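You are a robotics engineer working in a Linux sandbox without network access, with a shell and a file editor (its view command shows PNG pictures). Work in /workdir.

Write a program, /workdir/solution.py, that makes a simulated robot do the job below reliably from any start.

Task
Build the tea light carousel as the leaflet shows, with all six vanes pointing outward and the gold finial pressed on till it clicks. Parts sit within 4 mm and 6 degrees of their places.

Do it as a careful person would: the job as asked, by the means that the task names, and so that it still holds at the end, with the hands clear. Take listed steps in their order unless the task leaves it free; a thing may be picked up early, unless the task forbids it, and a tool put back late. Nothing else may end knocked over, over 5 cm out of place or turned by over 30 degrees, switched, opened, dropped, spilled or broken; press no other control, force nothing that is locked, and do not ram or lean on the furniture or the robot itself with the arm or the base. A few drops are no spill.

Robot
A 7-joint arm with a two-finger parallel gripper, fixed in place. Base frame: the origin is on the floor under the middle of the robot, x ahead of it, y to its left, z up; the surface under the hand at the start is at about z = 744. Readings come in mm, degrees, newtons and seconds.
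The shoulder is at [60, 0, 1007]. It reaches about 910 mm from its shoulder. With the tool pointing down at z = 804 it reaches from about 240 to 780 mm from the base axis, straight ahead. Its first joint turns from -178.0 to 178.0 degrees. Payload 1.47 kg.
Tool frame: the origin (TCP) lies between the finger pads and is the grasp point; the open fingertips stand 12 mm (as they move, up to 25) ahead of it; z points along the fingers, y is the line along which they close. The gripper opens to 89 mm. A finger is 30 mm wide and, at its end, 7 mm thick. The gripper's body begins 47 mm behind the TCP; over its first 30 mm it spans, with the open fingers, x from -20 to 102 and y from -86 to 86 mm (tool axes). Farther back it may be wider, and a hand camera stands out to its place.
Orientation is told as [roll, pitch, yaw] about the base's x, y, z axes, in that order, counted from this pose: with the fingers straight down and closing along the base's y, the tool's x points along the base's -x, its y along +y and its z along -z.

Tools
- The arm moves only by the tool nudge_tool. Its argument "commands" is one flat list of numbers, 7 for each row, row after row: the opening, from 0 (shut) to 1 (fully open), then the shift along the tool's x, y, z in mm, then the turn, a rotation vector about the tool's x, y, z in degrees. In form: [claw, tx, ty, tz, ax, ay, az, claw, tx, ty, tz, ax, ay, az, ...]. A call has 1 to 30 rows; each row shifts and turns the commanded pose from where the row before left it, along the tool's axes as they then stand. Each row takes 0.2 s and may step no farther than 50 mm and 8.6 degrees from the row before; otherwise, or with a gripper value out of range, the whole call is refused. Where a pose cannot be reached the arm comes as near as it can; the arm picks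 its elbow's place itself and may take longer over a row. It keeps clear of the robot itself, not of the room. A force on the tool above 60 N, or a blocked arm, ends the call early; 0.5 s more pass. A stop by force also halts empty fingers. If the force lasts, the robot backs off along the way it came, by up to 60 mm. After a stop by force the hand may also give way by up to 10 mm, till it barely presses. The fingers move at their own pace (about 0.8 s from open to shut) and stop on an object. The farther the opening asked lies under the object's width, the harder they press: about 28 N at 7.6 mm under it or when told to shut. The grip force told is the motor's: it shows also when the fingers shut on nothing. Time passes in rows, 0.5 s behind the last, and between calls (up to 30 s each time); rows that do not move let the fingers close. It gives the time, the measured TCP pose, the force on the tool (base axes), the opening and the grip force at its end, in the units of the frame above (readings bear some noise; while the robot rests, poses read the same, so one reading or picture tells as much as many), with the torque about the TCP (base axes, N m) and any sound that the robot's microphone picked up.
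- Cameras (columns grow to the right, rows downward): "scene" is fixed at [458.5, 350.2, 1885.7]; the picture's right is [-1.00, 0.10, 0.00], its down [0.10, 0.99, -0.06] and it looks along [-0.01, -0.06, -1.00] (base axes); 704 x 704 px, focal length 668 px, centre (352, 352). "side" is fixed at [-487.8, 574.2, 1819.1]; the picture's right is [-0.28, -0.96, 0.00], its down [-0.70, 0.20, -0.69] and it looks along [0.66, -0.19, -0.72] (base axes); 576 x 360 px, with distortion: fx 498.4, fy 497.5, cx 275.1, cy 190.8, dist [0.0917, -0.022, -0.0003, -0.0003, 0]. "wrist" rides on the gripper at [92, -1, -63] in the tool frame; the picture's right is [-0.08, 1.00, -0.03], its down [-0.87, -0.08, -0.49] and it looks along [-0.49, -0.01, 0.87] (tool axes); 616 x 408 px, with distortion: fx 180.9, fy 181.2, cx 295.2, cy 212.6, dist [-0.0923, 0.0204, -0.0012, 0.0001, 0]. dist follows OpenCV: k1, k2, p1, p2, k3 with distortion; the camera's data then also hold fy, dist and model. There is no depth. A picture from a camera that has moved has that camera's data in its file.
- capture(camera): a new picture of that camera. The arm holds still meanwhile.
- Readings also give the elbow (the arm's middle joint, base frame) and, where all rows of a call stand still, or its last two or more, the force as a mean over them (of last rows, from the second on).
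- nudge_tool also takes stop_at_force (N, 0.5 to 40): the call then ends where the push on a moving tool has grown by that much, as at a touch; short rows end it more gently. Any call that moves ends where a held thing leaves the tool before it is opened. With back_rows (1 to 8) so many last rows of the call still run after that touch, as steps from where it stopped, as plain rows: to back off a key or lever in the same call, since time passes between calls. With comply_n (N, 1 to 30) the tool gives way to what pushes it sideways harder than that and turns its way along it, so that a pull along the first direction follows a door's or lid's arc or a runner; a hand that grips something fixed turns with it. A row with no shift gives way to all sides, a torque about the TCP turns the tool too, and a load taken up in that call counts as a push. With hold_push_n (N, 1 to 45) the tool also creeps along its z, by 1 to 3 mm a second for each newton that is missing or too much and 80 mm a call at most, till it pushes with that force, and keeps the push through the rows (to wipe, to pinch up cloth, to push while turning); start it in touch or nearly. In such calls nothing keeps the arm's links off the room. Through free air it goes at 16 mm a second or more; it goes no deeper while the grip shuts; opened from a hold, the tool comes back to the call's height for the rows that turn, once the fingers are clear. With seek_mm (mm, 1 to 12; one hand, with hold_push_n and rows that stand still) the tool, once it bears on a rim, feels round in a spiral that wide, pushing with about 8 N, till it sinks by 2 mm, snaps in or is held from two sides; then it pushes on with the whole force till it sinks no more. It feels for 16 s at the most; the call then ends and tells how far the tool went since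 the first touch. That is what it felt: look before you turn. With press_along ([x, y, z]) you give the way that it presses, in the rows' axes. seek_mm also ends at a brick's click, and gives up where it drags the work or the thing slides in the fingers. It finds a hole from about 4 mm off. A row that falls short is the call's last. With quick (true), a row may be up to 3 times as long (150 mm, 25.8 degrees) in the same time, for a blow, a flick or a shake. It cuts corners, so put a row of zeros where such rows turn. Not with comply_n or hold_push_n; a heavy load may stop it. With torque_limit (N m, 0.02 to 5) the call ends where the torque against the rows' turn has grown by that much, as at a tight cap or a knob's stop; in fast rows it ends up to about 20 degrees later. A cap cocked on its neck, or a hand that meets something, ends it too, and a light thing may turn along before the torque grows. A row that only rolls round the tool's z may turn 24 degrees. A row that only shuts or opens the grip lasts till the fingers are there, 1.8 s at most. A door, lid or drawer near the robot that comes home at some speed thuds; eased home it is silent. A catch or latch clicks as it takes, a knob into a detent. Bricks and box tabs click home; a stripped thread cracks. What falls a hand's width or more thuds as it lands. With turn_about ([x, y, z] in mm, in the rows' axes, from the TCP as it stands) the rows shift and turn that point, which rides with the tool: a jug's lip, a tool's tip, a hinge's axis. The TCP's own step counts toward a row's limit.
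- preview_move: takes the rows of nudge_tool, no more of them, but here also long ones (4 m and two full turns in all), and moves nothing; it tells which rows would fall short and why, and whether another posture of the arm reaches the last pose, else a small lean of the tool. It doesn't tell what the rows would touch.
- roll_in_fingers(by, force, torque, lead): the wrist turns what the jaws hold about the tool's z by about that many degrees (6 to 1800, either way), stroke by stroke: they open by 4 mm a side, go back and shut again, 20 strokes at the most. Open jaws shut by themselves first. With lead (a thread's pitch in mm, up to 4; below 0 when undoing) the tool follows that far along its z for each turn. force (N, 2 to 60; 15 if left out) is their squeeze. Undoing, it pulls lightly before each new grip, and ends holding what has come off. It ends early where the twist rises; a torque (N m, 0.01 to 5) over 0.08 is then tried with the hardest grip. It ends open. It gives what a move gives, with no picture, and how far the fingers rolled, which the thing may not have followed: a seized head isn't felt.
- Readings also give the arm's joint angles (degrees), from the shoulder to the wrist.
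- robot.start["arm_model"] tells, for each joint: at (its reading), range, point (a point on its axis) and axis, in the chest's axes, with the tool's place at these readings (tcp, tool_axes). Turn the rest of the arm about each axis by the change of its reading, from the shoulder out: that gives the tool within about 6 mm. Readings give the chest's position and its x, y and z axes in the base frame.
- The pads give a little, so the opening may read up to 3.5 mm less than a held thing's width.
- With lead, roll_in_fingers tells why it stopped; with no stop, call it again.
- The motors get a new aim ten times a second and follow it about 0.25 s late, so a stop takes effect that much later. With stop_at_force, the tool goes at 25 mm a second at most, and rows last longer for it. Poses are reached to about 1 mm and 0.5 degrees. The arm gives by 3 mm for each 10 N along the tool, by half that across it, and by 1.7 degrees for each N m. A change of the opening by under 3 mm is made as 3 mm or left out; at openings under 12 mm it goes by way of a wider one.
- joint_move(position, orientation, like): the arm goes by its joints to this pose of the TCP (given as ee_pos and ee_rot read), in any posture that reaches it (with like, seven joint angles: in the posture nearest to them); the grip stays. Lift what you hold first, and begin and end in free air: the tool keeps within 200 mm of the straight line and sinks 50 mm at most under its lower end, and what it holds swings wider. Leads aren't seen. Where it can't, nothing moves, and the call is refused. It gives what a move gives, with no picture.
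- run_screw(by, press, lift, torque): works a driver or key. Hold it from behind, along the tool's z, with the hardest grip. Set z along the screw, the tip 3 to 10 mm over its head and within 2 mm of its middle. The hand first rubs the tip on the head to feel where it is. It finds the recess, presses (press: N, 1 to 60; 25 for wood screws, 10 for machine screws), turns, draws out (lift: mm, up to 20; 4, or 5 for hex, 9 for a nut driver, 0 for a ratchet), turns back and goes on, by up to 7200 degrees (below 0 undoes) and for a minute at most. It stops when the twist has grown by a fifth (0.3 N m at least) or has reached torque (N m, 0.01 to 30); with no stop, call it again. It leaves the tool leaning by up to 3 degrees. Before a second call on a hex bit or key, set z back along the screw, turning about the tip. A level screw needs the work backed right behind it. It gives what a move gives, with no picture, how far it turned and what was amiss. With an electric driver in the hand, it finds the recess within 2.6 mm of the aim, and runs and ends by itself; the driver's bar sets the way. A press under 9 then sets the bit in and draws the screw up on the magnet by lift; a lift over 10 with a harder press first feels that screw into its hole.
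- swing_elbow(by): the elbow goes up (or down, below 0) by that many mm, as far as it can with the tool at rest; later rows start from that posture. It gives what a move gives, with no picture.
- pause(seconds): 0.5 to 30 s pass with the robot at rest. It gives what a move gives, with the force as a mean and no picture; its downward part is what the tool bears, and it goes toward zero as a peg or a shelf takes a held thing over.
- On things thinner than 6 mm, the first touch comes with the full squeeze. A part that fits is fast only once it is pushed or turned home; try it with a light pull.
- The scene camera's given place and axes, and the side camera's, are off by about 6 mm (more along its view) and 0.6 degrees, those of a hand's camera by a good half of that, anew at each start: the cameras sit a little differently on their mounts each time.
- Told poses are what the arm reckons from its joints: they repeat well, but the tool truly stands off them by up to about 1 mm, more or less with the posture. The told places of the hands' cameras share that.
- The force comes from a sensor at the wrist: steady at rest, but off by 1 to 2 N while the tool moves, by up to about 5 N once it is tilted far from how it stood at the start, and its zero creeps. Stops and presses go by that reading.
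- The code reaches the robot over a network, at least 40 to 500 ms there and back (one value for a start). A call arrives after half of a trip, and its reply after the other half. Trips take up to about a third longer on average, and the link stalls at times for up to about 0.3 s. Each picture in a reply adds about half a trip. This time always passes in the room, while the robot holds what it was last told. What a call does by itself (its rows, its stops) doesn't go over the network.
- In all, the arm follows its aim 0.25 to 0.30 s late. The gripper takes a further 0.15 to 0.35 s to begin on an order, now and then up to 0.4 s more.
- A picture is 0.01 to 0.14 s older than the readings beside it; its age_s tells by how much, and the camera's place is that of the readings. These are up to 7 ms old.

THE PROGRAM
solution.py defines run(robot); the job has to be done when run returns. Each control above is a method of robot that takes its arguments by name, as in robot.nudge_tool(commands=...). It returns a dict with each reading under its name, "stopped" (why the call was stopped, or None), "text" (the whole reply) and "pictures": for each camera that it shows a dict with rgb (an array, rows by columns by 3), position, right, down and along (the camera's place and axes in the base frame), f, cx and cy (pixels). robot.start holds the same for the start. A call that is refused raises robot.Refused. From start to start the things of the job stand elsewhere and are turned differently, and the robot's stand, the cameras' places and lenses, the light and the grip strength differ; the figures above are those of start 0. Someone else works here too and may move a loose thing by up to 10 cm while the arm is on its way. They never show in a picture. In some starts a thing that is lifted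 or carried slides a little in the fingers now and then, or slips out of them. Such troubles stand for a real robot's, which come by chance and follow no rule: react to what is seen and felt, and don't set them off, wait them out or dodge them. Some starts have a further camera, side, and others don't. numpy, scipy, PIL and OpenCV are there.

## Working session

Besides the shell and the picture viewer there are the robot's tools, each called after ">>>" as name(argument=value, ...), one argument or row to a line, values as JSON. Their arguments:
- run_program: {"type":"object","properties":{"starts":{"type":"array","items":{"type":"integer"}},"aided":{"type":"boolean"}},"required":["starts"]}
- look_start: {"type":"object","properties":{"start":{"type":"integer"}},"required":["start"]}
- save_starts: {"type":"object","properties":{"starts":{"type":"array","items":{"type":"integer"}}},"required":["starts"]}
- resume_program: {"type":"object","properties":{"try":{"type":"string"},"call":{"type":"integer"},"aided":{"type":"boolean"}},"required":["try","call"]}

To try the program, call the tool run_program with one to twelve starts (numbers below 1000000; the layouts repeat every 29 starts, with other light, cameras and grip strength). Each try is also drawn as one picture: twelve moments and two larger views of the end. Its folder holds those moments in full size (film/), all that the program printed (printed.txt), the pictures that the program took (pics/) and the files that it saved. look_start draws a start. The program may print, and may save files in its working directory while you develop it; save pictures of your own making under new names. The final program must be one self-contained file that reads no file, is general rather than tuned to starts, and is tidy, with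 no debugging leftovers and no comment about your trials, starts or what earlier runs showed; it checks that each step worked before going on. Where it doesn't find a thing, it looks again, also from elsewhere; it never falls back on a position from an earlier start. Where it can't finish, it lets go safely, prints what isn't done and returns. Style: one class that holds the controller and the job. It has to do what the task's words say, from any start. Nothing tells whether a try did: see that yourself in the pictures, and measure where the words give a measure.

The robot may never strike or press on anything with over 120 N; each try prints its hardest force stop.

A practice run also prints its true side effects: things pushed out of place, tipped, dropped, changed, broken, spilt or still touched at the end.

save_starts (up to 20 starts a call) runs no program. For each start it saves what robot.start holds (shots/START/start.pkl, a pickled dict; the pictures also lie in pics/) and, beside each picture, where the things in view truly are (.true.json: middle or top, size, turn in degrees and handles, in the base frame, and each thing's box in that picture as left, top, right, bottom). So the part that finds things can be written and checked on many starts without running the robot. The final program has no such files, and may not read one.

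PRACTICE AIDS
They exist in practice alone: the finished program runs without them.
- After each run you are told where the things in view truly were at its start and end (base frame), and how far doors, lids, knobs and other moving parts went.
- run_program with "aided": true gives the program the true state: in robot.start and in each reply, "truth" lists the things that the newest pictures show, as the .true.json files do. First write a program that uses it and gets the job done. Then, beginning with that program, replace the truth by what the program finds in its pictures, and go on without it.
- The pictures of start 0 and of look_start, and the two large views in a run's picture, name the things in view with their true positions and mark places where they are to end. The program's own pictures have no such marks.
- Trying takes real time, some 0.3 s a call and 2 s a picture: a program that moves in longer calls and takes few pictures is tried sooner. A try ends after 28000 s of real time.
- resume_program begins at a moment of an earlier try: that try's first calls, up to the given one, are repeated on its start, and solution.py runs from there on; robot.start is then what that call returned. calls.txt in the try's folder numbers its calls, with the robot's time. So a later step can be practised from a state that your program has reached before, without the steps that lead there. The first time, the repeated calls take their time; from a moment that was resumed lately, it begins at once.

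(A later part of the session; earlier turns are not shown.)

```bash
cd /workdir; dev/q 027 | cut -c1-125
```

```text
## 027_start43
tea tea light (1 to go): a tea light is not where it was seen.
fini 363 PD; fini 375 recognise finial {} True 0.947 [ 555. -184. 754.] [ 5.7 -2.49 -0.01] 0.0
vane 533 inhand False [-0.01 0.08 -0.95] [-1.02 2.13 -0.43]
vane 534 PD; vane 545 recognise vane {} True 1.11 [162. 414. 762.] [-0.86 8.17 0. ] 0.86
vane END None cpu 145 real 1386
## 027_start44
tree 238 PD; vane 406 PD; vane 517 PD; vane vane (1 to go): a vane is not where it was seen.
vane END None cpu 161 real 1325
## 027_start45
 12 survey {'rack': 1}
tea 88 feel False off [ 0.43 -0.2 20.17] F [0.1, -0.2, 0.4]
tea tea light (3 to go): the fingers met something on their way to the tea light.
tea 94 survey {'rack': 1, 'block': 1}
tea 103 feel False off [-0.85 -0.2 15.29] F [-0.5, 0.3, 0.0]
tea tea light (3 to go): the fingers met something on their way to the tea light.
tea 109 survey {'rack': 1, 'block': 1}
tea 150 feel False off [ 0.78 0.01 13.55] F [0.0, -0.1, 0.1]
tea tea light (2 to go): the fingers met something on their way to the tea light.
tea 156 survey {'rack': 1, 'block': 1}
tea 165 feel False off [ 0.64 0.6 15.72] F [-0.6, -0.6, 0.0]
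tea tea light (2 to go): the fingers met something on their way to the tea light.
tea 171 survey {'rack': 1, 'block': 1}
tea tea light (2 to go): a tea light is not where it was seen.
tea 188 survey {'block': 1}
tea 201 feel False off [-0.11 0.13 14.93] F [-0.3, 0.0, -0.1]
tea tea light (2 to go): the fingers met something on their way to the tea light.
tea 207 survey {'block': 1}
tea 249 feel False off [ 0.21 0.1 15.71] F [-0.6, -0.2, 0.4]
tea tea light (1 to go): the fingers met something on their way to the tea light.
tea 255 survey {'block': 1}
tea 264 feel False off [ 0.23 -0.17 14.31] F [-0.7, -0.4, -0.1]
tea tea light (1 to go): the fingers met something on their way to the tea light.
tea 270 survey {'block': 1}
tea 284 feel False off [ 0.45 0.38 16.2 ] F [-0.6, -0.3, 0.1]
tea tea light (1 to go): the fingers met something on their way to the tea light.
tea 290 survey {'block': 1}
tea 303 feel False off [ 0.79 0.11 15.73] F [-0.9, -0.6, 0.7]
tea tea light (1 to go): the fingers met something on their way to the tea light.
tea 309 survey {'block': 1}
spin 349 recognise spindle {} False 0.19 [503. 382. 757.] [0. 0. 0.] -0.04
spin spindle (1 to go): a spindle is not where it was seen.
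spin 358 recognise spindle {} False 0.33 [472. 56. 783.] [0. 0. 0.] 1.0
spin spindle (1 to go): a spindle is not where it was seen.
spin 366 recognise spindle {} False 0.27 [473. 56. 783.] [0. 0. 0.] 1.0
spin spindle (1 to go): a spindle is not where it was seen.
spin 375 recognise spindle {} False 0.11 [463. 75. 757.] [0. 0. 0.] -0.04
spin spindle (1 to go): a spindle is not where it was seen.
spin 385 recognise spindle {} False 0.08 [463. 76. 757.] [0. 0. 0.] -0.04
spin spindle (1 to go): a spindle is not where it was seen.
spin 400 recognise spindle {} False 0.12 [-422. 204. 757.] [0. 0. 0.] -0.04
spin spindle (1 to go): a spindle is not where it was seen.
spin spindle (1 to go): the arm did not get through (out of reach).
spin spindle (1 to go): the arm did not get through (out of reach).
spin Not done: spindle (1 to go) and the steps after it.
spin END spindle (1 to go) cpu 115 real 823
## 027_start46
turn turntable (1 to go): a turntable is not where it was seen.
vane 529 inhand False [ 0.51 0.32 -1.17] [-0.86 2.34 -0.08]
vane 530 PD; vane END None cpu 141 real 1253
## 027_start47
tree  ! 204 left the tool [] [0.0, -0.5, 2.0]
tree 325 feel False off [-0.17 0.39 6.67] F [0.3, 0.6, -0.2]
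fini 376 PD; vane 513 inhand False [ 1.22 0.19 -0.15] [-2.6 1.97 -0.85]
vane 514 PD; vane END None cpu 149 real 1321
## 027_start48
tea  ! 130 left the tool [] [-0.1, 0.0, 0.0]
tree 265 feel False off [-0.39 -0.15 15.9 ] F [-0.3, 0.6, 0.8]
tree tree (3 to go): the fingers met something on their way to the tree.
tree 279 feel False off [ 0.72 0.43 16.13] F [-0.2, 0.4, 0.6]
tree tree (3 to go): the fingers met something on their way to the tree.
tree 327 feel False off [-0.08 -0.13 14.85] F [-0.6, 0.8, 1.0]
tree tree (2 to go): the fingers met something on their way to the tree.
tree 341 feel False off [ 0.49 0.29 14.1 ] F [-0.1, 0.5, 0.5]
tree tree (2 to go): the fingers met something on their way to the tree.
tree 391 feel False off [ 0.46 -0.49 16.8 ] F [0.2, -0.2, 0.8]
tree tree (1 to go): the fingers met something on their way to the tree.
tree 403 feel False off [ 0.36 0.38 13.81] F [-0.4, 0.8, 0.7]
tree tree (1 to go): the fingers met something on their way to the tree.
tree 422 feel False off [ 0.72 0.41 13.47] F [-0.2, 0.6, 1.2]
tree tree (1 to go): the fingers met something on their way to the tree.
tree 443 feel False off [ 0.01 0.27 17. ] F [-1.1, 1.1, 1.0]
tree tree (1 to go): the fingers met something on their way to the tree.
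tree 461 feel False off [-0.18 0.44 14.23] F [-1.0, 0.9, 0.8]
tree tree (1 to go): the fingers met something on their way to the tree.
vane 616 PD; vane  pd: there is no room to put the vane down
vane vane (5 to go): there is no room to put the vane down.
vane 617 PD; vane  pd: there is no room to put the vane down
vane 617 PD; vane  pd: there is no room to put the vane down
vane vane (5 to go): there is no room to put the vane down.
vane 618 PD; vane  pd: there is no room to put the vane down
vane 618 PD; vane  pd: there is no room to put the vane down
vane vane (5 to go): there is no room to put the vane down.
vane 619 PD; vane  pd: there is no room to put the vane down
vane 619 PD; vane  pd: there is no room to put the vane down
vane vane (5 to go): there is no room to put the vane down.
vane 620 PD; vane  pd: there is no room to put the vane down
vane 620 PD; vane  pd: there is no room to put the vane down
vane vane (5 to go): there is no room to put the vane down.
vane 621 PD; vane  pd: there is no room to put the vane down
vane 621 PD; vane  pd: there is no room to put the vane down
vane vane (5 to go): there is no room to put the vane down.
vane 622 PD; vane  pd: there is no room to put the vane down
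vane 622 PD; vane  pd: there is no room to put the vane down
vane vane (5 to go): there is no room to put the vane down.
vane 623 feel False off [ -0.93 -0.9 -35.61] F [-0.7, 0.5, -0.6]
vane 623 PD; vane  pd: there is no room to put the vane down
vane 623 PD; vane  pd: there is no room to put the vane down
vane vane (5 to go): there is no room to put the vane down.
vane 624 feel False off [ -2.19 -1.05 -44.1 ] F [-0.6, 0.2, -0.1]
vane 624 PD; vane  pd: there is no room to put the vane down
vane Not done: vane (5 to go) and the steps after it.
vane 629 feel False off [ 3. 3.2 38.38] F [-0.6, 0.4, 0.4]
vane END vane (5 to go) cpu 286 real 1582
## 027_start58
fini 356 PD; vane 409 PD; vane 412 feel False off [-0.46 -0.2 5.54] F [-0.2, 0.0, 0.1]
vane 428 PD; vane  ! 502 left the tool ['heard: thud'] [0.2, 0.3, -0.1]
vane 512 survey {'block': 1}
vane 526 PD; vane  pd: there is no room to put the vane down
vane vane (4 to go): there is no room to put the vane down.
vane 527 PD; vane  pd: there is no room to put the vane down
vane 527 PD; vane  pd: there is no room to put the vane down
vane vane (4 to go): there is no room to put the vane down.
vane 528 PD; vane  pd: there is no room to put the vane down
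vane 528 PD; vane  pd: there is no room to put the vane down
vane vane (4 to go): there is no room to put the vane down.
vane 529 PD; vane  pd: there is no room to put the vane down
vane 529 PD; vane  pd: there is no room to put the vane down
vane vane (4 to go): there is no room to put the vane down.
vane 530 PD; vane  pd: there is no room to put the vane down
vane 530 PD; vane  pd: there is no room to put the vane down
vane vane (4 to go): there is no room to put the vane down.
vane 531 PD; vane  pd: there is no room to put the vane down
vane 531 PD; vane  pd: there is no room to put the vane down
vane vane (4 to go): there is no room to put the vane down.
vane 532 PD; vane  pd: there is no room to put the vane down
vane 532 PD; vane  pd: there is no room to put the vane down
vane vane (4 to go): there is no room to put the vane down.
vane 533 PD; vane  pd: there is no room to put the vane down
vane Not done: vane (4 to go) and the steps after it.
vane 537 feel False off [-0.08 1.17 63.34] F [0.2, 0.2, 0.4]
vane END vane (4 to go) cpu 235 real 1382
## 027_start60
tea tea light (2 to go): a tea light is not where it was seen.
vane 569 feel False off [ 0.89 -0.02 13.65] F [0.5, -0.4, 1.1]
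vane 578 feel False off [-0.24 0.05 11.05] F [-0.1, -0.2, 1.0]
vane 579 feel False off [-0.24 -0.75 8.95] F [-1.4, -0.3, 1.4]
vane 581 feel False off [ 0.65 -0.09 11.45] F [0.0, -0.4, 0.8]
vane 582 feel False off [ 0.55 -0.89 8.85] F [-1.1, -0.5, 0.9]
vane 584 feel False off [ 0.27 0.6 13.55] F [-0.5, 0.1, 0.9]
vane 589 bearer [ 0.11 -0.28 0.14] [ 0.14 -0.23 -4.6 ] tilt [ 0.73 -0.13] [0.76 0.65]
vane 593 feel False off [ 0.67 -0.1 15.21] F [0.1, 0.0, 1.1]
vane END None cpu 144 real 1365
## 027_start61
vane 416 inhand False [ 0.28 -0.27 -1.04] [-1.92 2. 0.19]
vane 417 PD; vane 513 DRAG [-92.95 691.15 749.35]
vane 536 PD; vane 581 PD; vane END None cpu 145 real 1299
## 027_start62
tree 290 TURN tree -142.15
fini 375 PD; fini 385 recognise finial {} True 0.938 [516. 57. 739.] [-7.91 -3.32 -0. ] -0.0
vane 571 PD; vane END None cpu 143 real 1301
## 027_start63
tea  ! 64 left the tool [] [0.5, -0.2, -0.3]
tea 75 recognise tea light {} True 0.51 [ 407. -314. 737.] [-1.53 -0.33 -0.89] 0.982
tea 83 inhand False [-0.47 -0.99 -0.5 ] [ 2.22 -1.01 -0.47]
tea 100 seat 0.73 [-0.34 -2.77 0.76] [-7.31 3.04 0.63]
tea tea light (1 to go): a tea light is not where it was seen.
fini 388 PD; fini 421 seat 0.78 [-0.03 0.37 2.82] [-0.25 -0.2 -1.41]
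vane 525 PD; vane 559 bearer [ 0.32 -0.29 0.3 ] [ -0.63 -0.44 -60.22] tilt [ 0.78 -0.5 ] [0.72 0.76]
vane 559 seat 0.09 [-2.22 -0.7 -0.68] [-2.01 -1.1 1.15]
vane 564 recognise vane {} False 0.35 [465. -5. 951.] [0. 0. 0.] 0.998
vane vane (3 to go): a vane is not where it was seen.
vane vane (3 to go): the vane cannot be reached.
vane vane (3 to go): the vane cannot be reached.
vane vane (3 to go): the vane cannot be reached.
vane vane (3 to go): the vane cannot be reached.
vane vane (3 to go): the vane cannot be reached.
vane Not done: vane (3 to go) and the steps after it.
vane END vane (3 to go) cpu 146 real 1380
```

```bash
cd /workdir; dev/w 27 63 55 70; echo; dev/w 27 48 125 131; echo; dev/w 27 45 80 90; echo; dev/w 27 48 258 266;  sed -n '62,65p' runs/027_start63/calls.txt; sed -n '87,88p' runs/027_start45/calls.txt;  sed -n '264,265p' runs/027_start48/calls.txt; dev/x "near([(27,63,61,'tea light',50),(27,63,65,None,50,'before'),(27,45,87,'tea light',70),(27,48,264,'tree',70)],size=330)"
```

```text
57 recognise tea light {} True 0.84 [ 409. -312. 738.] [0.18 0.27 0.01] 1.0
57 plan True -0.22 az -13 z [-0. -0. -1.] gc 0.0 cpu 0.6
60 feel True off [0.24 0.13 0.37] F [0.0, -0.3, 0.4]
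61 fingers 38.31 38.3 0.1 F [0.2, -0.3, 0.3]
62 fingers 34.91 35.6 1.3 F [0.1, -0.7, 0.3]
63 inhand False [-0.11 0.51 -0.11] [-0.09 -0.26 0. ]
! 64 stopped in row 1: the held thing left the tool [] [0.5, -0.2, -0.3]
tea light (3 to go): the tea light left the fingers.
68 feel True off [-0.02 0.32 -0.5 ] F [0.3, -0.3, 0.2]
70 survey {}
70 ===== tea light
70 plan True -0.16 az -75 z [ 0. 0. -1.] gc 0.0 cpu 0.6

129 inhand True [1.86 0.54 2.91] [-0.66 0.97 -0.01] [-0.58 0.35] 0.49
! 130 stopped in row 8: the held thing left the tool [] [-0.1, 0.0, 0.0]
tea light (1 to go): the tea light left the fingers.

80 seat 0.72 [-0.23 0.42 1.1 ] [0.06 0.38 1.78]
80 ===== tea light
80 plan True 1.35 az 30 z [-0. -0. -1.] gc 0.0 cpu 1.1
85 recognise tea light {} True 0.68 [539. -92. 747.] [-0.8 2.71 1.88] 0.999
85 recognise vane {'reach': 12} False 0.03 [444. -30. 763.] [0. 0. 0.] 0.86
85 plan True 1.03 az 32 z [-0.02 -0.02 -1. ] gc 0.0 cpu 1.2
88 feel False off [ 0.43 -0.2 20.17] F [0.1, -0.2, 0.4]
tea light (3 to go): the fingers met something on their way to the tea light.
89 feel True off [-0.71 0. 0.4 ] F [-0.3, 0.0, -0.6]

262 recognise tree {} True 0.921 [516. -9. 749.] [0.72 0.87 0.03] 1.0
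262 plan True 4.81 az 61 z [-0.21 -0.39 -0.9 ] gc 0.3 cpu 2.2
265 feel False off [-0.39 -0.15 15.9 ] F [-0.3, 0.6, 0.8]
tree (3 to go): the fingers met something on their way to the tree.
266 feel True off [ 0.47 -0.14 -0.3 ] F [-0.1, 0.4, 0.2]
62 131.3 s nudge_tool
63 131.7 s capture
64 132.9 s nudge_tool
65 134.5 s nudge_tool
87 188.8 s capture
88 190.5 s nudge_tool
264 505.6 s capture
265 507.3 s nudge_toolTraceback (most recent call last):
  File "<string>", line 2, in <module>
    near([(27,63,61,'tea light',50),(27,63,65,None,50,'before'),(27,45,87,'tea light',70),(27,48,264,'tree',70)],size=330)
    ~~~~^^^^^^^^^^^^^^^^^^^^^^^^^^^^^^^^^^^^^^^^^^^^^^^^^^^^^^^^^^^^^^^^^^^^^^^^^^^^^^^^^^^^^^^^^^^^^^^^^^^^^^^^^^^^^^^^^^
  File "<string>", line 77, in near
  File "<string>", line 32, in at
KeyError: 61
```

View /workdir/v/a.png

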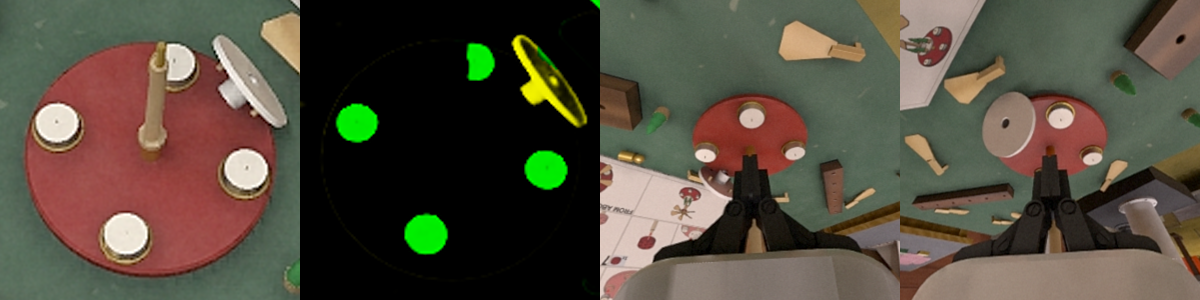

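```bash
cd /workdir; dev/x "near([(27,63,59,'tea light',45),(27,63,63,'tea light',45),(27,45,87,'tea light',70),(27,48,264,'tree',70)],size=330)"; grep -E "^  ! (88|103) " runs/027_start45/printed.txt; grep -h fingers runs/027_start63/printed.txt | head -14 | cut -c1-50 | tr -s ' ' | tr '\n' ';'
```

```text
  ! 88 stopped in row 3: touch [] [0.1, -0.2, 0.4]
  ! 103 stopped in row 4: touch [] [-0.5, 0.3, 0.0]
31 75s fingers 38.31 38.0 0.1 F [0.4, -0.3, 0.1];32 77s fingers 34.91 36.7 4.2 F [0.2, -0.1, 0.4];45 102s fingers 42.31 42.5 0.2 F [0.3, -0.2, 0.3;61 130s fingers 38.31 38.3 0.1 F [0.2, -0.3, 0.3;62 131s fingers 34.91 35.6 1.3 F [0.1, -0.7, 0.3;tea light (3 to go): the tea light left the finger;81 166s fingers 38.31 38.3 0.1 F [0.0, -0.2, 0.3;82 167s fingers 34.91 36.7 2.8 F [0.2, -0.2, 0.6;95 195s fingers 42.31 42.5 0.0 F [0.4, -0.2, 0.5;109 218s fingers 38.31 38.3 0.0 F [0.4, -0.2, 0.;110 220s fingers 34.91 36.4 4.3 F [0.4, -0.5, 0.;123 247s fingers 42.31 41.9 0.1 F [0.2, -0.4, 0.;152 299s fingers 38.31 38.0 0.1 F [0.3, -0.3, 0.;153 300s fingers 34.91 36.7 3.9 F [0.3, -0.2, 0.;
```

View /workdir/v/a.png

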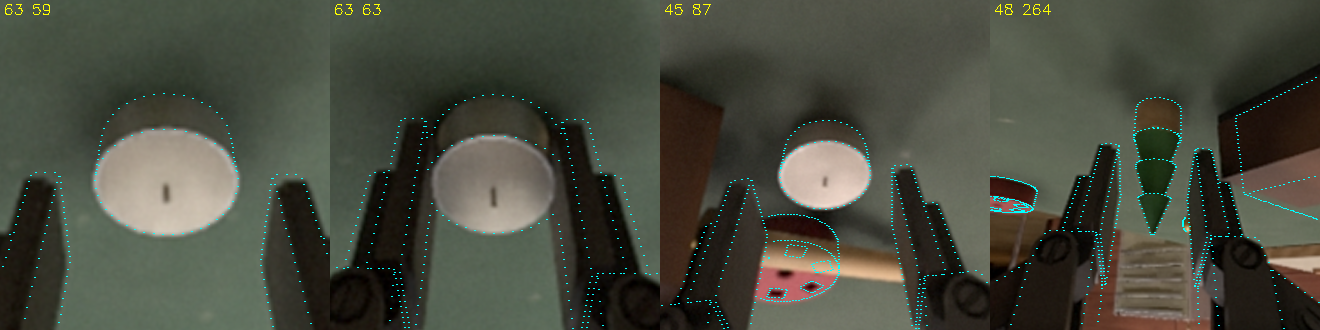

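```bash
cd /workdir; grep -B1 -h "met something on their way" runs/02[0-6]*/printed.txt | grep feel | awk '{print $(NF-4)}' | tr '\n' ' '; grep -c "met something on their way" runs/02[0-7]*/printed.txt | grep -v ":0" | tr '\n' ' '; dev/x "
import re
for s in (45,48):
    R=Run((27,s));txt=open(R.d+'/printed.txt').read()
    T={int(l.split()[0]):float(l.split()[1]) for l in open(R.d+'/calls.txt') if l[0].isdigit()}
    for n,e in R.L.items():
        if e['by']!='grip' or n>470: continue
        a,b=e['before'],e['after'];m=re.search(r'! %d stopped in row (\d+)'%(n+1),txt)
        d=max(((apart(U(x[1]),U(y[1])),x[0]) for x,y in zip(a['things'],b['things'])))
        print(s,n,d[1][:4],np.round(d[0],1),'aim',np.round(apart(U(b['aim']),U(b['tool'])),1),a['joints'].round().astype(int),'dt %.1f %.1f'%(T[n-1]-T[n-2],T[n]-T[n-1]),m and 'STOP'+m.group(1) or '')
" | tr -s ' '
```

```text
13.05] 5.17] runs/022_start19/printed.txt:1 runs/025_start40/printed.txt:1 runs/027_start45/printed.txt:9 runs/027_start48/printed.txt:9 45 59 tea [1.6 0.8] aim [0.2 0.1] [ 49 -9 7 161 3 28 35] dt 3.8 0.5 
45 87 tea [0.1 0.4] aim [0.8 0.2] [ -8 19 -3 123 -1 39 -41] dt 4.5 0.5 STOP3
45 102 tea [0.8 0.3] aim [0.3 0.2] [ -7 19 -4 123 -1 40 -26] dt 4.2 0.5 STOP4
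45 121 tea [0.6 0.1] aim [0.6 0. ] [ 15 31 0 104 -2 46 -85] dt 2.2 0.5 
45 149 tea [0.2 0.3] aim [0.3 0.3] [ -7 19 -3 123 -1 39 -26] dt 4.1 0.5 STOP4
45 164 tea [0.4 0.4] aim [0.3 0.2] [ -7 19 -3 123 -1 39 -27] dt 3.9 0.5 STOP4
45 182 fini [737.1 152.1] aim [0.6 0.1] [-30 31 0 105 0 44 -49] dt 2.4 0.5 
45 200 tea [0.2 0.1] aim [0.6 0.1] [-10 19 0 123 -2 40 -9] dt 2.2 0.5 STOP5
45 219 tea [0.3 0.1] aim [0.8 0.3] [-36 32 0 102 -10 52 -50] dt 2.2 0.5 
45 248 tea [0.1 0.3] aim [0.2 0.1] [ -9 19 -1 123 -2 39 -22] dt 4.2 0.5 STOP5
45 263 tea [0.1 0.3] aim [0.2 0.2] [ -7 19 -3 123 0 39 -20] dt 4.3 0.5 STOP4
45 283 tea [0.3 0.1] aim [0.2 0.3] [ -4 24 -6 113 -4 53 -19] dt 2.2 0.5 STOP3
45 302 tea [1.1 0.2] aim [0.1 0.3] [ -8 19 -2 123 -1 39 -6] dt 2.5 0.4 STOP5
45 323 tea [0.2 0.5] aim [0.4 0.2] [-10 31 1 102 -4 66 -4] dt 2.2 0.5 
48 30 tea [0.1 0. ] aim [0.5 0.2] [-37 -1 6 148 7 42 23] dt 3.2 0.4 
48 63 tea [0.9 0.3] aim [0.9 0.3] [-29 18 6 125 -4 37 -71] dt 3.4 0.3 
48 91 tea [0.5 0.1] aim [0.8 0.3] [ -7 51 -2 67 -3 73 -19] dt 3.8 0.3 
48 120 tea [0.7 0.6] aim [0.7 0.2] [66 55 0 64 -4 52 23] dt 3.3 0.4 
48 148 tea [0.7 0. ] aim [0.7 0.2] [ 41 -9 -9 154 -2 34 -4] dt 3.7 0.3 
48 178 spin [0.4 0.7] aim [0.7 0.2] [ -6 12 1 106 -1 61 0] dt 2.8 0.3 
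48 208 turn [0.2 0.1] aim [0.7 0.3] [ 62 37 -2 94 -13 87 -18] dt 3.4 0.3 
48 237 tree [0.2 0.3] aim [0.6 0.2] [-13 29 -3 105 0 72 -2] dt 5.6 0.3 
48 264 tree [0.2 0.2] aim [0.4 0.1] [ 10 24 -2 115 -23 60 -38] dt 4.7 0.4 STOP4
48 278 tree [0.2 0.2] aim [0.4 0.1] [ 11 24 -2 115 -22 60 -38] dt 5.5 0.3 STOP4
48 296 tree [0.1 0.4] aim [0.4 0.1] [-1 51 6 70 19 73 53] dt 2.1 0.3 
48 326 tree [0.6 0.4] aim [0.5 0.2] [ 2 24 7 115 -27 61 -36] dt 4.3 0.4 STOP4
48 340 tree [0.3 0.1] aim [1. 0.1] [ 11 23 -2 116 -24 59 -40] dt 4.4 0.3 STOP4
48 360 tree [0.4 0.2] aim [0.6 0.1] [-26 50 12 78 33 50 81] dt 2.2 0.4 
48 390 tree [0.4 0.2] aim [0.5 0.4] [-16 12 7 136 45 34 67] dt 3.9 0.4 STOP4
48 402 tree [0. 0.1] aim [0.5 0.3] [ 12 23 -3 117 -24 58 -40] dt 3.9 0.3 STOP4
48 421 tree [0.2 0.3] aim [0.8 0.2] [ 8 22 1 117 -27 58 -40] dt 2.1 0.3 STOP5
48 442 tree [0.5 0.1] aim [0.7 0.2] [ 8 26 -2 111 -18 64 -31] dt 2.2 0.3 STOP4
48 460 tree [0.1 0.2] aim [0.7 0.3] [ 8 23 0 116 -26 59 -39] dt 2.3 0.3 STOP4
```

```bash
cd /workdir; dev/x "
for s in (45,48,58):
    R=Run((27,s));last=None
    for n,e in R.L.items():
        b=[(t[0][0],t[1][0].round()[:2].tolist(),round(azimuth_of(t[1][1][:,0])),t[2]) for t in e['after']['things'] if t[0] in('block','rack')]
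        if b!=last and n<520: print(s,n,e['by'],b)
        last=b
R=Run((27,45));ims=[]
ns=[n for n,e in R.L.items() if e['cam']=='scene'];print(ns[:8])
for n in (ns[0],[n for n in ns if n>88][0]):
    j,v=R.at(n,'after');c=v.project(np.array([480,230,760.]));ims.append(overlay(v,[(t.kind.shape,t.pose) for t in j.things],c,190,330))
    w=copy.copy(v);w.rgb=lab(v)[:,:,::-1].astype(np.float32);ims.append(overlay(w,[],c,190,330,1))
cv2.imwrite('/workdir/v/a.png',mont(ims,4))
" | tr -s ' '
```

```text
45 4 overviews []
45 12 overviews [('b', [506.0, 53.0], 16, False)]
45 26 calibrate [('b', [514.0, 50.0], 16, False)]
45 29 calibrate []
45 36 overviews [('b', [500.0, 46.0], 12, False)]
45 52 overviews [('b', [500.0, 46.0], 12, False), ('r', [399.0, 449.0], 97, False)]
45 91 overviews []
45 185 overviews [('r', [398.0, 461.0], 97, False)]
45 353 overviews [('r', [398.0, 461.0], 97, False), ('b', [471.0, 57.0], 29, False)]
48 4 overviews [('r', [415.0, 452.0], 98, False), ('b', [583.0, -29.0], 25, False)]
48 18 calibrate [('r', [417.0, 443.0], 98, False), ('b', [585.0, -38.0], 25, False)]
48 22 calibrate []
48 23 overviews [('r', [419.0, 446.0], 98, False), ('b', [586.0, -41.0], 25, False)]
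48 89 approach [('r', [419.0, 446.0], 98, False), ('b', [594.0, -45.0], 25, True)]
48 118 approach [('r', [421.0, 444.0], 98, True), ('b', [594.0, -45.0], 25, True)]
58 3 overviews [('r', [327.0, 496.0], 142, False), ('b', [537.0, 93.0], 56, False)]
58 17 calibrate [('r', [323.0, 502.0], 142, False), ('b', [532.0, 99.0], 56, False)]
58 21 calibrate []
58 22 overviews [('r', [323.0, 502.0], 142, False), ('b', [532.0, 100.0], 56, False)]
58 57 approach [('r', [323.0, 502.0], 142, False), ('b', [534.0, 97.0], 56, True)]
58 322 approach [('r', [323.0, 502.0], 142, True), ('b', [534.0, 97.0], 56, True)]
58 509 overviews [('r', [323.0, 502.0], 142, True)]
[4, 7, 29, 30, 33, 91, 94, 106]
```

View /workdir/v/a.png

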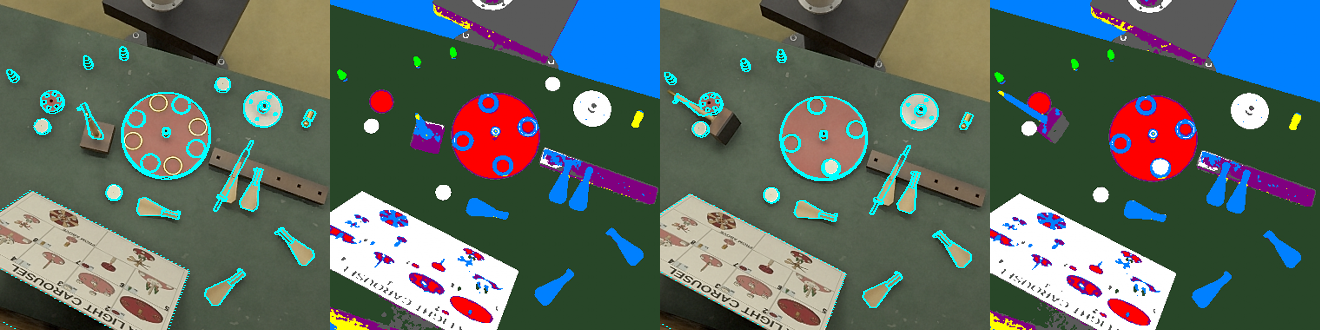

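>>> save_starts(
  starts=[45,87,88,89,90,91,92,93,94,95,96,97,98,99,100,101,102,103,104,105],
)

```text
shots/45: start.pkl, pics/000_scene.true.json, pics/000_wrist.true.json, pics/000_side.true.json
shots/87: start.pkl, pics/000_scene.true.json, pics/000_wrist.true.json, pics/000_side.true.json
shots/88: start.pkl, pics/000_scene.true.json, pics/000_wrist.true.json, pics/000_side.true.json
shots/89: start.pkl, pics/000_scene.true.json, pics/000_wrist.true.json, pics/000_side.true.json
shots/90: start.pkl, pics/000_scene.true.json, pics/000_wrist.true.json, pics/000_side.true.json
shots/91: start.pkl, pics/000_scene.true.json, pics/000_wrist.true.json, pics/000_side.true.json
shots/92: start.pkl, pics/000_scene.true.json, pics/000_wrist.true.json, pics/000_side.true.json
shots/93: start.pkl, pics/000_scene.true.json, pics/000_wrist.true.json, pics/000_side.true.json
shots/94: start.pkl, pics/000_scene.true.json, pics/000_wrist.true.json, pics/000_side.true.json
shots/95: start.pkl, pics/000_scene.true.json, pics/000_wrist.true.json, pics/000_side.true.json
shots/96: start.pkl, pics/000_scene.true.json, pics/000_wrist.true.json, pics/000_side.true.json
shots/97: start.pkl, pics/000_scene.true.json, pics/000_wrist.true.json, pics/000_side.true.json
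shots/98: start.pkl, pics/000_scene.true.json, pics/000_wrist.true.json, pics/000_side.true.json
shots/99: start.pkl, pics/000_scene.true.json, pics/000_wrist.true.json, pics/000_side.true.json
shots/100: start.pkl, pics/000_scene.true.json, pics/000_wrist.true.json, pics/000_side.true.json
shots/101: start.pkl, pics/000_scene.true.json, pics/000_wrist.true.json, pics/000_side.true.json
shots/102: start.pkl, pics/000_scene.true.json, pics/000_wrist.true.json, pics/000_side.true.json
shots/103: start.pkl, pics/000_scene.true.json, pics/000_wrist.true.json, pics/000_side.true.json
shots/104: start.pkl, pics/000_scene.true.json, pics/000_wrist.true.json, pics/000_side.true.json
shots/105: start.pkl, pics/000_scene.true.json, pics/000_wrist.true.json, pics/000_side.true.json
```

```bash
cd /workdir; ls shots | tr '\n' ' '; cat dev/t3.py; dev/x "
R=Run((27,48));j,v=R.at(89);t=j.the('block');p=t.pose;r=Carousel.recognise(j,t,[v],reach=12);print(r,j.score,fit([v],t.kind.shape,p,SLIDING,j.blockers(t)).support)
near([(27,48,89,'block',70,'before'),(27,48,89,'block',70),(27,48,178,'block',70,'before'),(27,58,509,'rack',600)],size=330)"
```

```text
0 1 10 100 101 102 103 104 105 11 12 13 14 15 16 17 18 19 2 29 3 30 31 32 33 34 35 36 37 38 39 4 40 41 42 43 44 45 46 47 48 5 6 7 8 87 88 89 9 90 91 92 93 94 95 96 97 98 99 exec(open('/workdir/dev/tl.py').read())
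import time
from multiprocessing import Pool
class R: pass
def one(i):
    r=R();r.start=pickle.load(open(f'shots/{i}/start.pkl','rb'));j=Carousel(r);v=View(r.start['pictures']['scene'])
    hid=j.hidden_by_robot(v,j.joints);j.read_table(v,hid);found=j.things
    return [(t.name,t.pose.p,t.pose.R) for t in found],({k.name:k.count-len(j.all(k.name)) for k in j.kinds.values() if k.count!=len(j.all(k.name))},[(t.name,round(float(t.pose.R[2,2]),2)) for t in found if t.pose.R[2,2]<0.7 and t.name!='finial' or t.name=='finial' and t.pose.R[2,2]>0.5])
I=sorted(int(d) for d in os.listdir('shots'))
with Pool() as p: res=p.map(one,I)
for i,(w,m) in zip(I,res):
    if m[0] or m[1]: print(i,*m)
pickle.dump({i:w for i,(w,m) in zip(I,res)},open('/tmp/t3.pkl','wb'))
True 0.5618815317711715 0.32524172018664604
```

View /workdir/v/a.png

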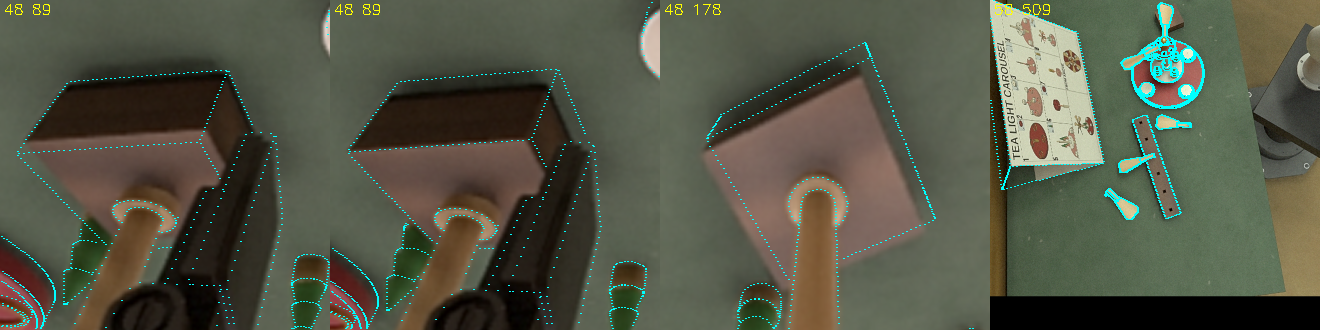

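```bash
cd /workdir; python3 -c "
import json;d=json.load(open('shots/45/pics/000_scene.true.json'));print(type(d),len(d));print(str(d)[:300]);from collections import Counter;print(Counter(t['name'] for t in (d if isinstance(d,list) else d['things'])))"; nproc; export OMP_NUM_THREADS=1; time python3 dev/t3.py | grep -E "rack|block|spindle|leaflet|\(" | cut -c1-150
```

```text
<class 'dict'> 2
{'time_s': 0.0, 'things': [{'name': 'carousel base', 'centre': [419.0, 192.0, 768.0], 'size': [214.0, 214.0, 48.0], 'yaw': -96.0, 'tilt': 0, 'foot_top_z': [744.0, 792.0], 'box': [307, 290, 407, 388]}, {'name': 'tea light', 'centre': [549.0, -286.0, 752.0], 'size': [36.0, 36.0, 15.0], 'yaw': -97.0, '
Counter({'tea light': 4, 'fir tree': 4, 'wooden vane': 4, 'carousel base': 1, 'carousel spindle': 1, 'turntable': 1, 'vane hub': 1})
2
2 {'base': 1, 'rack': 1, 'hub': 1, 'vane': 6} []
4 {'rack': 1, 'turntable': 1, 'vane': 2, 'tea light': 1} []
5 {'rack': 1, 'turntable': 1, 'vane': 2} []
7 {'base': 1, 'rack': 1, 'turntable': 1, 'hub': 1, 'vane': 2, 'tree': 1, 'finial': 1} [('spindle', -0.04), ('vane', 0.17)]
10 {'rack': 1, 'turntable': 1, 'hub': 1, 'vane': 1, 'tea light': 1} []
11 {'base': 1, 'rack': 1, 'turntable': 1, 'hub': 1, 'spindle': 1, 'vane': 2} [('finial', 1.0)]
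12 {'base': 1, 'rack': 1, 'vane': 4} []
13 {'base': 1, 'turntable': 1, 'vane': 2, 'tea light': 1} [('rack', 0.0)]
16 {'base': 1, 'block': 1, 'tea light': 2, 'tree': 2} [('spindle', -0.04), ('vane', 0.17)]
19 {'base': 1, 'block': 1, 'turntable': 1, 'hub': 1, 'vane': 3, 'tree': 2} [('spindle', -0.04)]
35 {'rack': 1, 'turntable': 1, 'vane': 2, 'finial': 1} []
38 {'tea light': 1, 'tree': 1} [('finial', 1.0)]
42 {'hub': 1, 'tea light': 1, 'tree': 2} [('rack', 0.0)]
45 {'rack': 1, 'tree': 2} []
46 {'base': 1, 'block': 1, 'vane': 2, 'tea light': 2, 'tree': 1} [('spindle', -0.04)]
47 {'rack': 1, 'turntable': 1, 'vane': 2} [('vane', 0.17)]
89 {'rack': 1, 'turntable': 1, 'hub': 1, 'vane': 4} []
91 {'rack': 1, 'turntable': 1, 'vane': 4, 'tea light': 1} []
96 {'rack': 1, 'turntable': 1, 'hub': 1, 'vane': 4} []
98 {'rack': 1, 'hub': 1, 'vane': 4} []
100 {'vane': 2} [('rack', -0.0)]
101 {'spindle': 1, 'vane': 2} []
105 {'base': 1, 'rack': 1, 'turntable': 1, 'vane': 2, 'tea light': 1} []
real	2m43.209s
user	5m6.115s
sys	0m1.676s
```

```bash
cd /workdir; cat > dev/t12.py <<'E'
def firsts():
    seen={}
    for d in sorted(glob.glob('/workdir/runs/02[1-9]_*')+glob.glob('/workdir/runs/0[3-9]*')):
        r,s=d.split('/')[-1].split('_start')
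        if os.path.exists(d+'/log.pkl'): seen[int(s)]=int(r)
    for s,r in sorted(seen.items()):
        R=Run((r,s));K=list(R.L);c=[n for n in K if R.L[n]['by']=='calibrate' and R.L[n]['cam']=='scene']
        if c: n=K[K.index(c[0])+1];m=min(k for k in K if k>n and R.L[k]['by']!='overviews');yield s,R,n,m
def tones(v):
    logs = np.log(cv2.GaussianBlur(v.rgb, (0, 0), 0.7) + 4)
    t = np.dstack([logs[..., 0] - logs[..., 1], logs[..., 2] - logs[..., 1], logs[..., 1]]);some = t[::3, ::3].reshape(-1, 3)
    return t-np.median(some[(some[:, 0] + 0.35 * some[:, 1] < -0.11) & (some[:, 1] > -0.55) & (some[:, 2] > 3.4)],0)
E
dev/x "
exec(open('/workdir/dev/t12.py').read())
for s,R,n,m in firsts():
    v=R.at(n)[1];j=R.at(m)[0];T=tones(v);out=[]
    wood=np.any([v.covered_by(t.kind.shape.solids,t.pose,2) for t in j.things if t.name in('vane','spindle')],0);worst=1
    for name in ('rack','block','vane'):
        if not j.all(name): continue
        M=np.any([~grown(~v.covered_by(t.kind.shape.solids,t.pose,0),2) for t in j.all(name)],0)
        if name!='vane': M&=~wood
        sh=v.paints[j.kinds[name].paint][M].mean();worst=min(worst,sh)
        x=T[M];hi=x[x[:,2]>=np.percentile(x[:,2],85)].mean(0)
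        out.append('%s %.2f %s'%(name[0],sh,hi if name!='vane' else np.median(x,0)))
    if worst<0.9: print(s,*out)
" | tr -s ' '
```

```text
7 r 0.83 [ 0.43 -0.04 -0.13] b 0.94 [ 0.48 0. -0.07] v 0.98 [ 0.34 -0.13 0.63]
9 r 0.79 [0.34 0.01 0.12] b 0.83 [0.34 0.07 0.16] v 0.97 [ 0.3 -0.12 0.65]
10 r 0.70 [ 0.51 -0.17 -0.28] b 0.78 [ 0.51 -0.17 -0.31] v 0.98 [ 0.38 -0.12 0.57]
11 r 0.93 [ 0.46 0.13 -0.16] b 0.94 [ 0.49 -0.01 -0.19] v 0.81 [ 0.41 -0.01 0.47]
12 r 0.67 [ 0.44 -0.07 -0.06] b 0.88 [ 0.47 -0.05 -0.11] v 0.97 [ 0.32 -0.11 0.69]
13 r 0.66 [ 0.48 0.07 -0.52] b 0.88 [ 0.49 -0.11 -0.29] v 0.83 [ 0.36 -0.01 0.45]
16 r 0.80 [ 0.4 -0.05 -0.14] b 0.81 [ 0.36 -0.04 0.02] v 0.98 [ 0.33 -0.24 0.51]
17 r 0.88 [ 0.55 0.07 -0.33] b 0.87 [ 0.54 0.1 -0.26] v 0.86 [ 0.45 -0.06 0.45]
19 r 0.89 [ 0.46 -0.01 -0.08] b 0.92 [ 0.53 -0.02 -0.2 ] v 0.98 [ 0.37 -0.09 0.6 ]
29 r 0.88 [ 0.37 -0.01 0.03] b 0.94 [0.39 0.08 0.17] v 0.95 [ 0.35 -0.05 0.6 ]
30 r 0.86 [0.42 0.02 0.2 ] b 0.90 [0.43 0.01 0.11] v 0.99 [ 0.39 -0.16 0.72]
33 r 0.78 [ 0.53 -0.13 -0.27] b 0.91 [ 0.56 -0.07 -0.25] v 0.97 [ 0.44 -0.15 0.46]
34 r 0.82 [ 0.42 -0.05 -0.16] b 0.88 [ 0.45 -0.08 -0.24] v 0.94 [ 0.31 -0.08 0.54]
35 r 0.85 [ 0.43 -0.03 -0.12] b 0.88 [ 0.49 -0.1 -0.27] v 0.99 [ 0.36 -0.15 0.56]
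36 r 0.60 [ 0.45 -0.09 -0.07] b 0.85 [ 0.48 -0.06 -0.07] v 0.98 [ 0.34 -0.11 0.64]
37 r 0.82 [ 0.34 -0.01 -0.01] b 0.84 [ 0.36 -0.03 -0.08] v 0.97 [ 0.33 -0.09 0.51]
38 r 0.79 [ 0.33 -0.02 0. ] b 0.76 [ 0.35 -0.04 -0.02] v 0.98 [ 0.32 -0.19 0.46]
41 r 0.77 [ 0.56 0.04 -0.16] b 0.91 [ 0.54 -0.04 -0.21] v 0.98 [ 0.43 -0.14 0.6 ]
42 r 0.61 [ 0.38 0. -0.3 ] b 0.93 [ 0.5 -0.03 -0.24] v 0.96 [ 0.35 -0.05 0.64]
44 r 0.93 [ 0.37 0.02 -0.12] b 0.89 [ 0.35 0.02 -0.05] v 0.98 [ 0.33 -0.15 0.53]
45 r 0.51 [0.29 0.03 0.26] b 0.58 [0.31 0.03 0.27] v 0.93 [ 0.3 -0.15 0.64]
46 r 0.78 [ 0.49 -0.02 0.05] b 0.95 [0.44 0.02 0.04] v 0.98 [ 0.4 -0.09 0.72]
47 r 0.76 [ 0.43 -0.06 -0.07] b 0.86 [ 0.44 -0.05 -0.07] v 0.98 [ 0.33 -0.12 0.71]
60 r 0.74 [ 0.54 -0.11 -0.21] b 0.80 [ 0.55 -0.11 -0.1 ] v 0.99 [ 0.39 -0.16 0.61]
63 r 0.64 [ 0.59 0.06 -0.14] b 0.79 [ 0.66 -0.11 -0.26] v 0.96 [ 0.45 -0.08 0.64]
```

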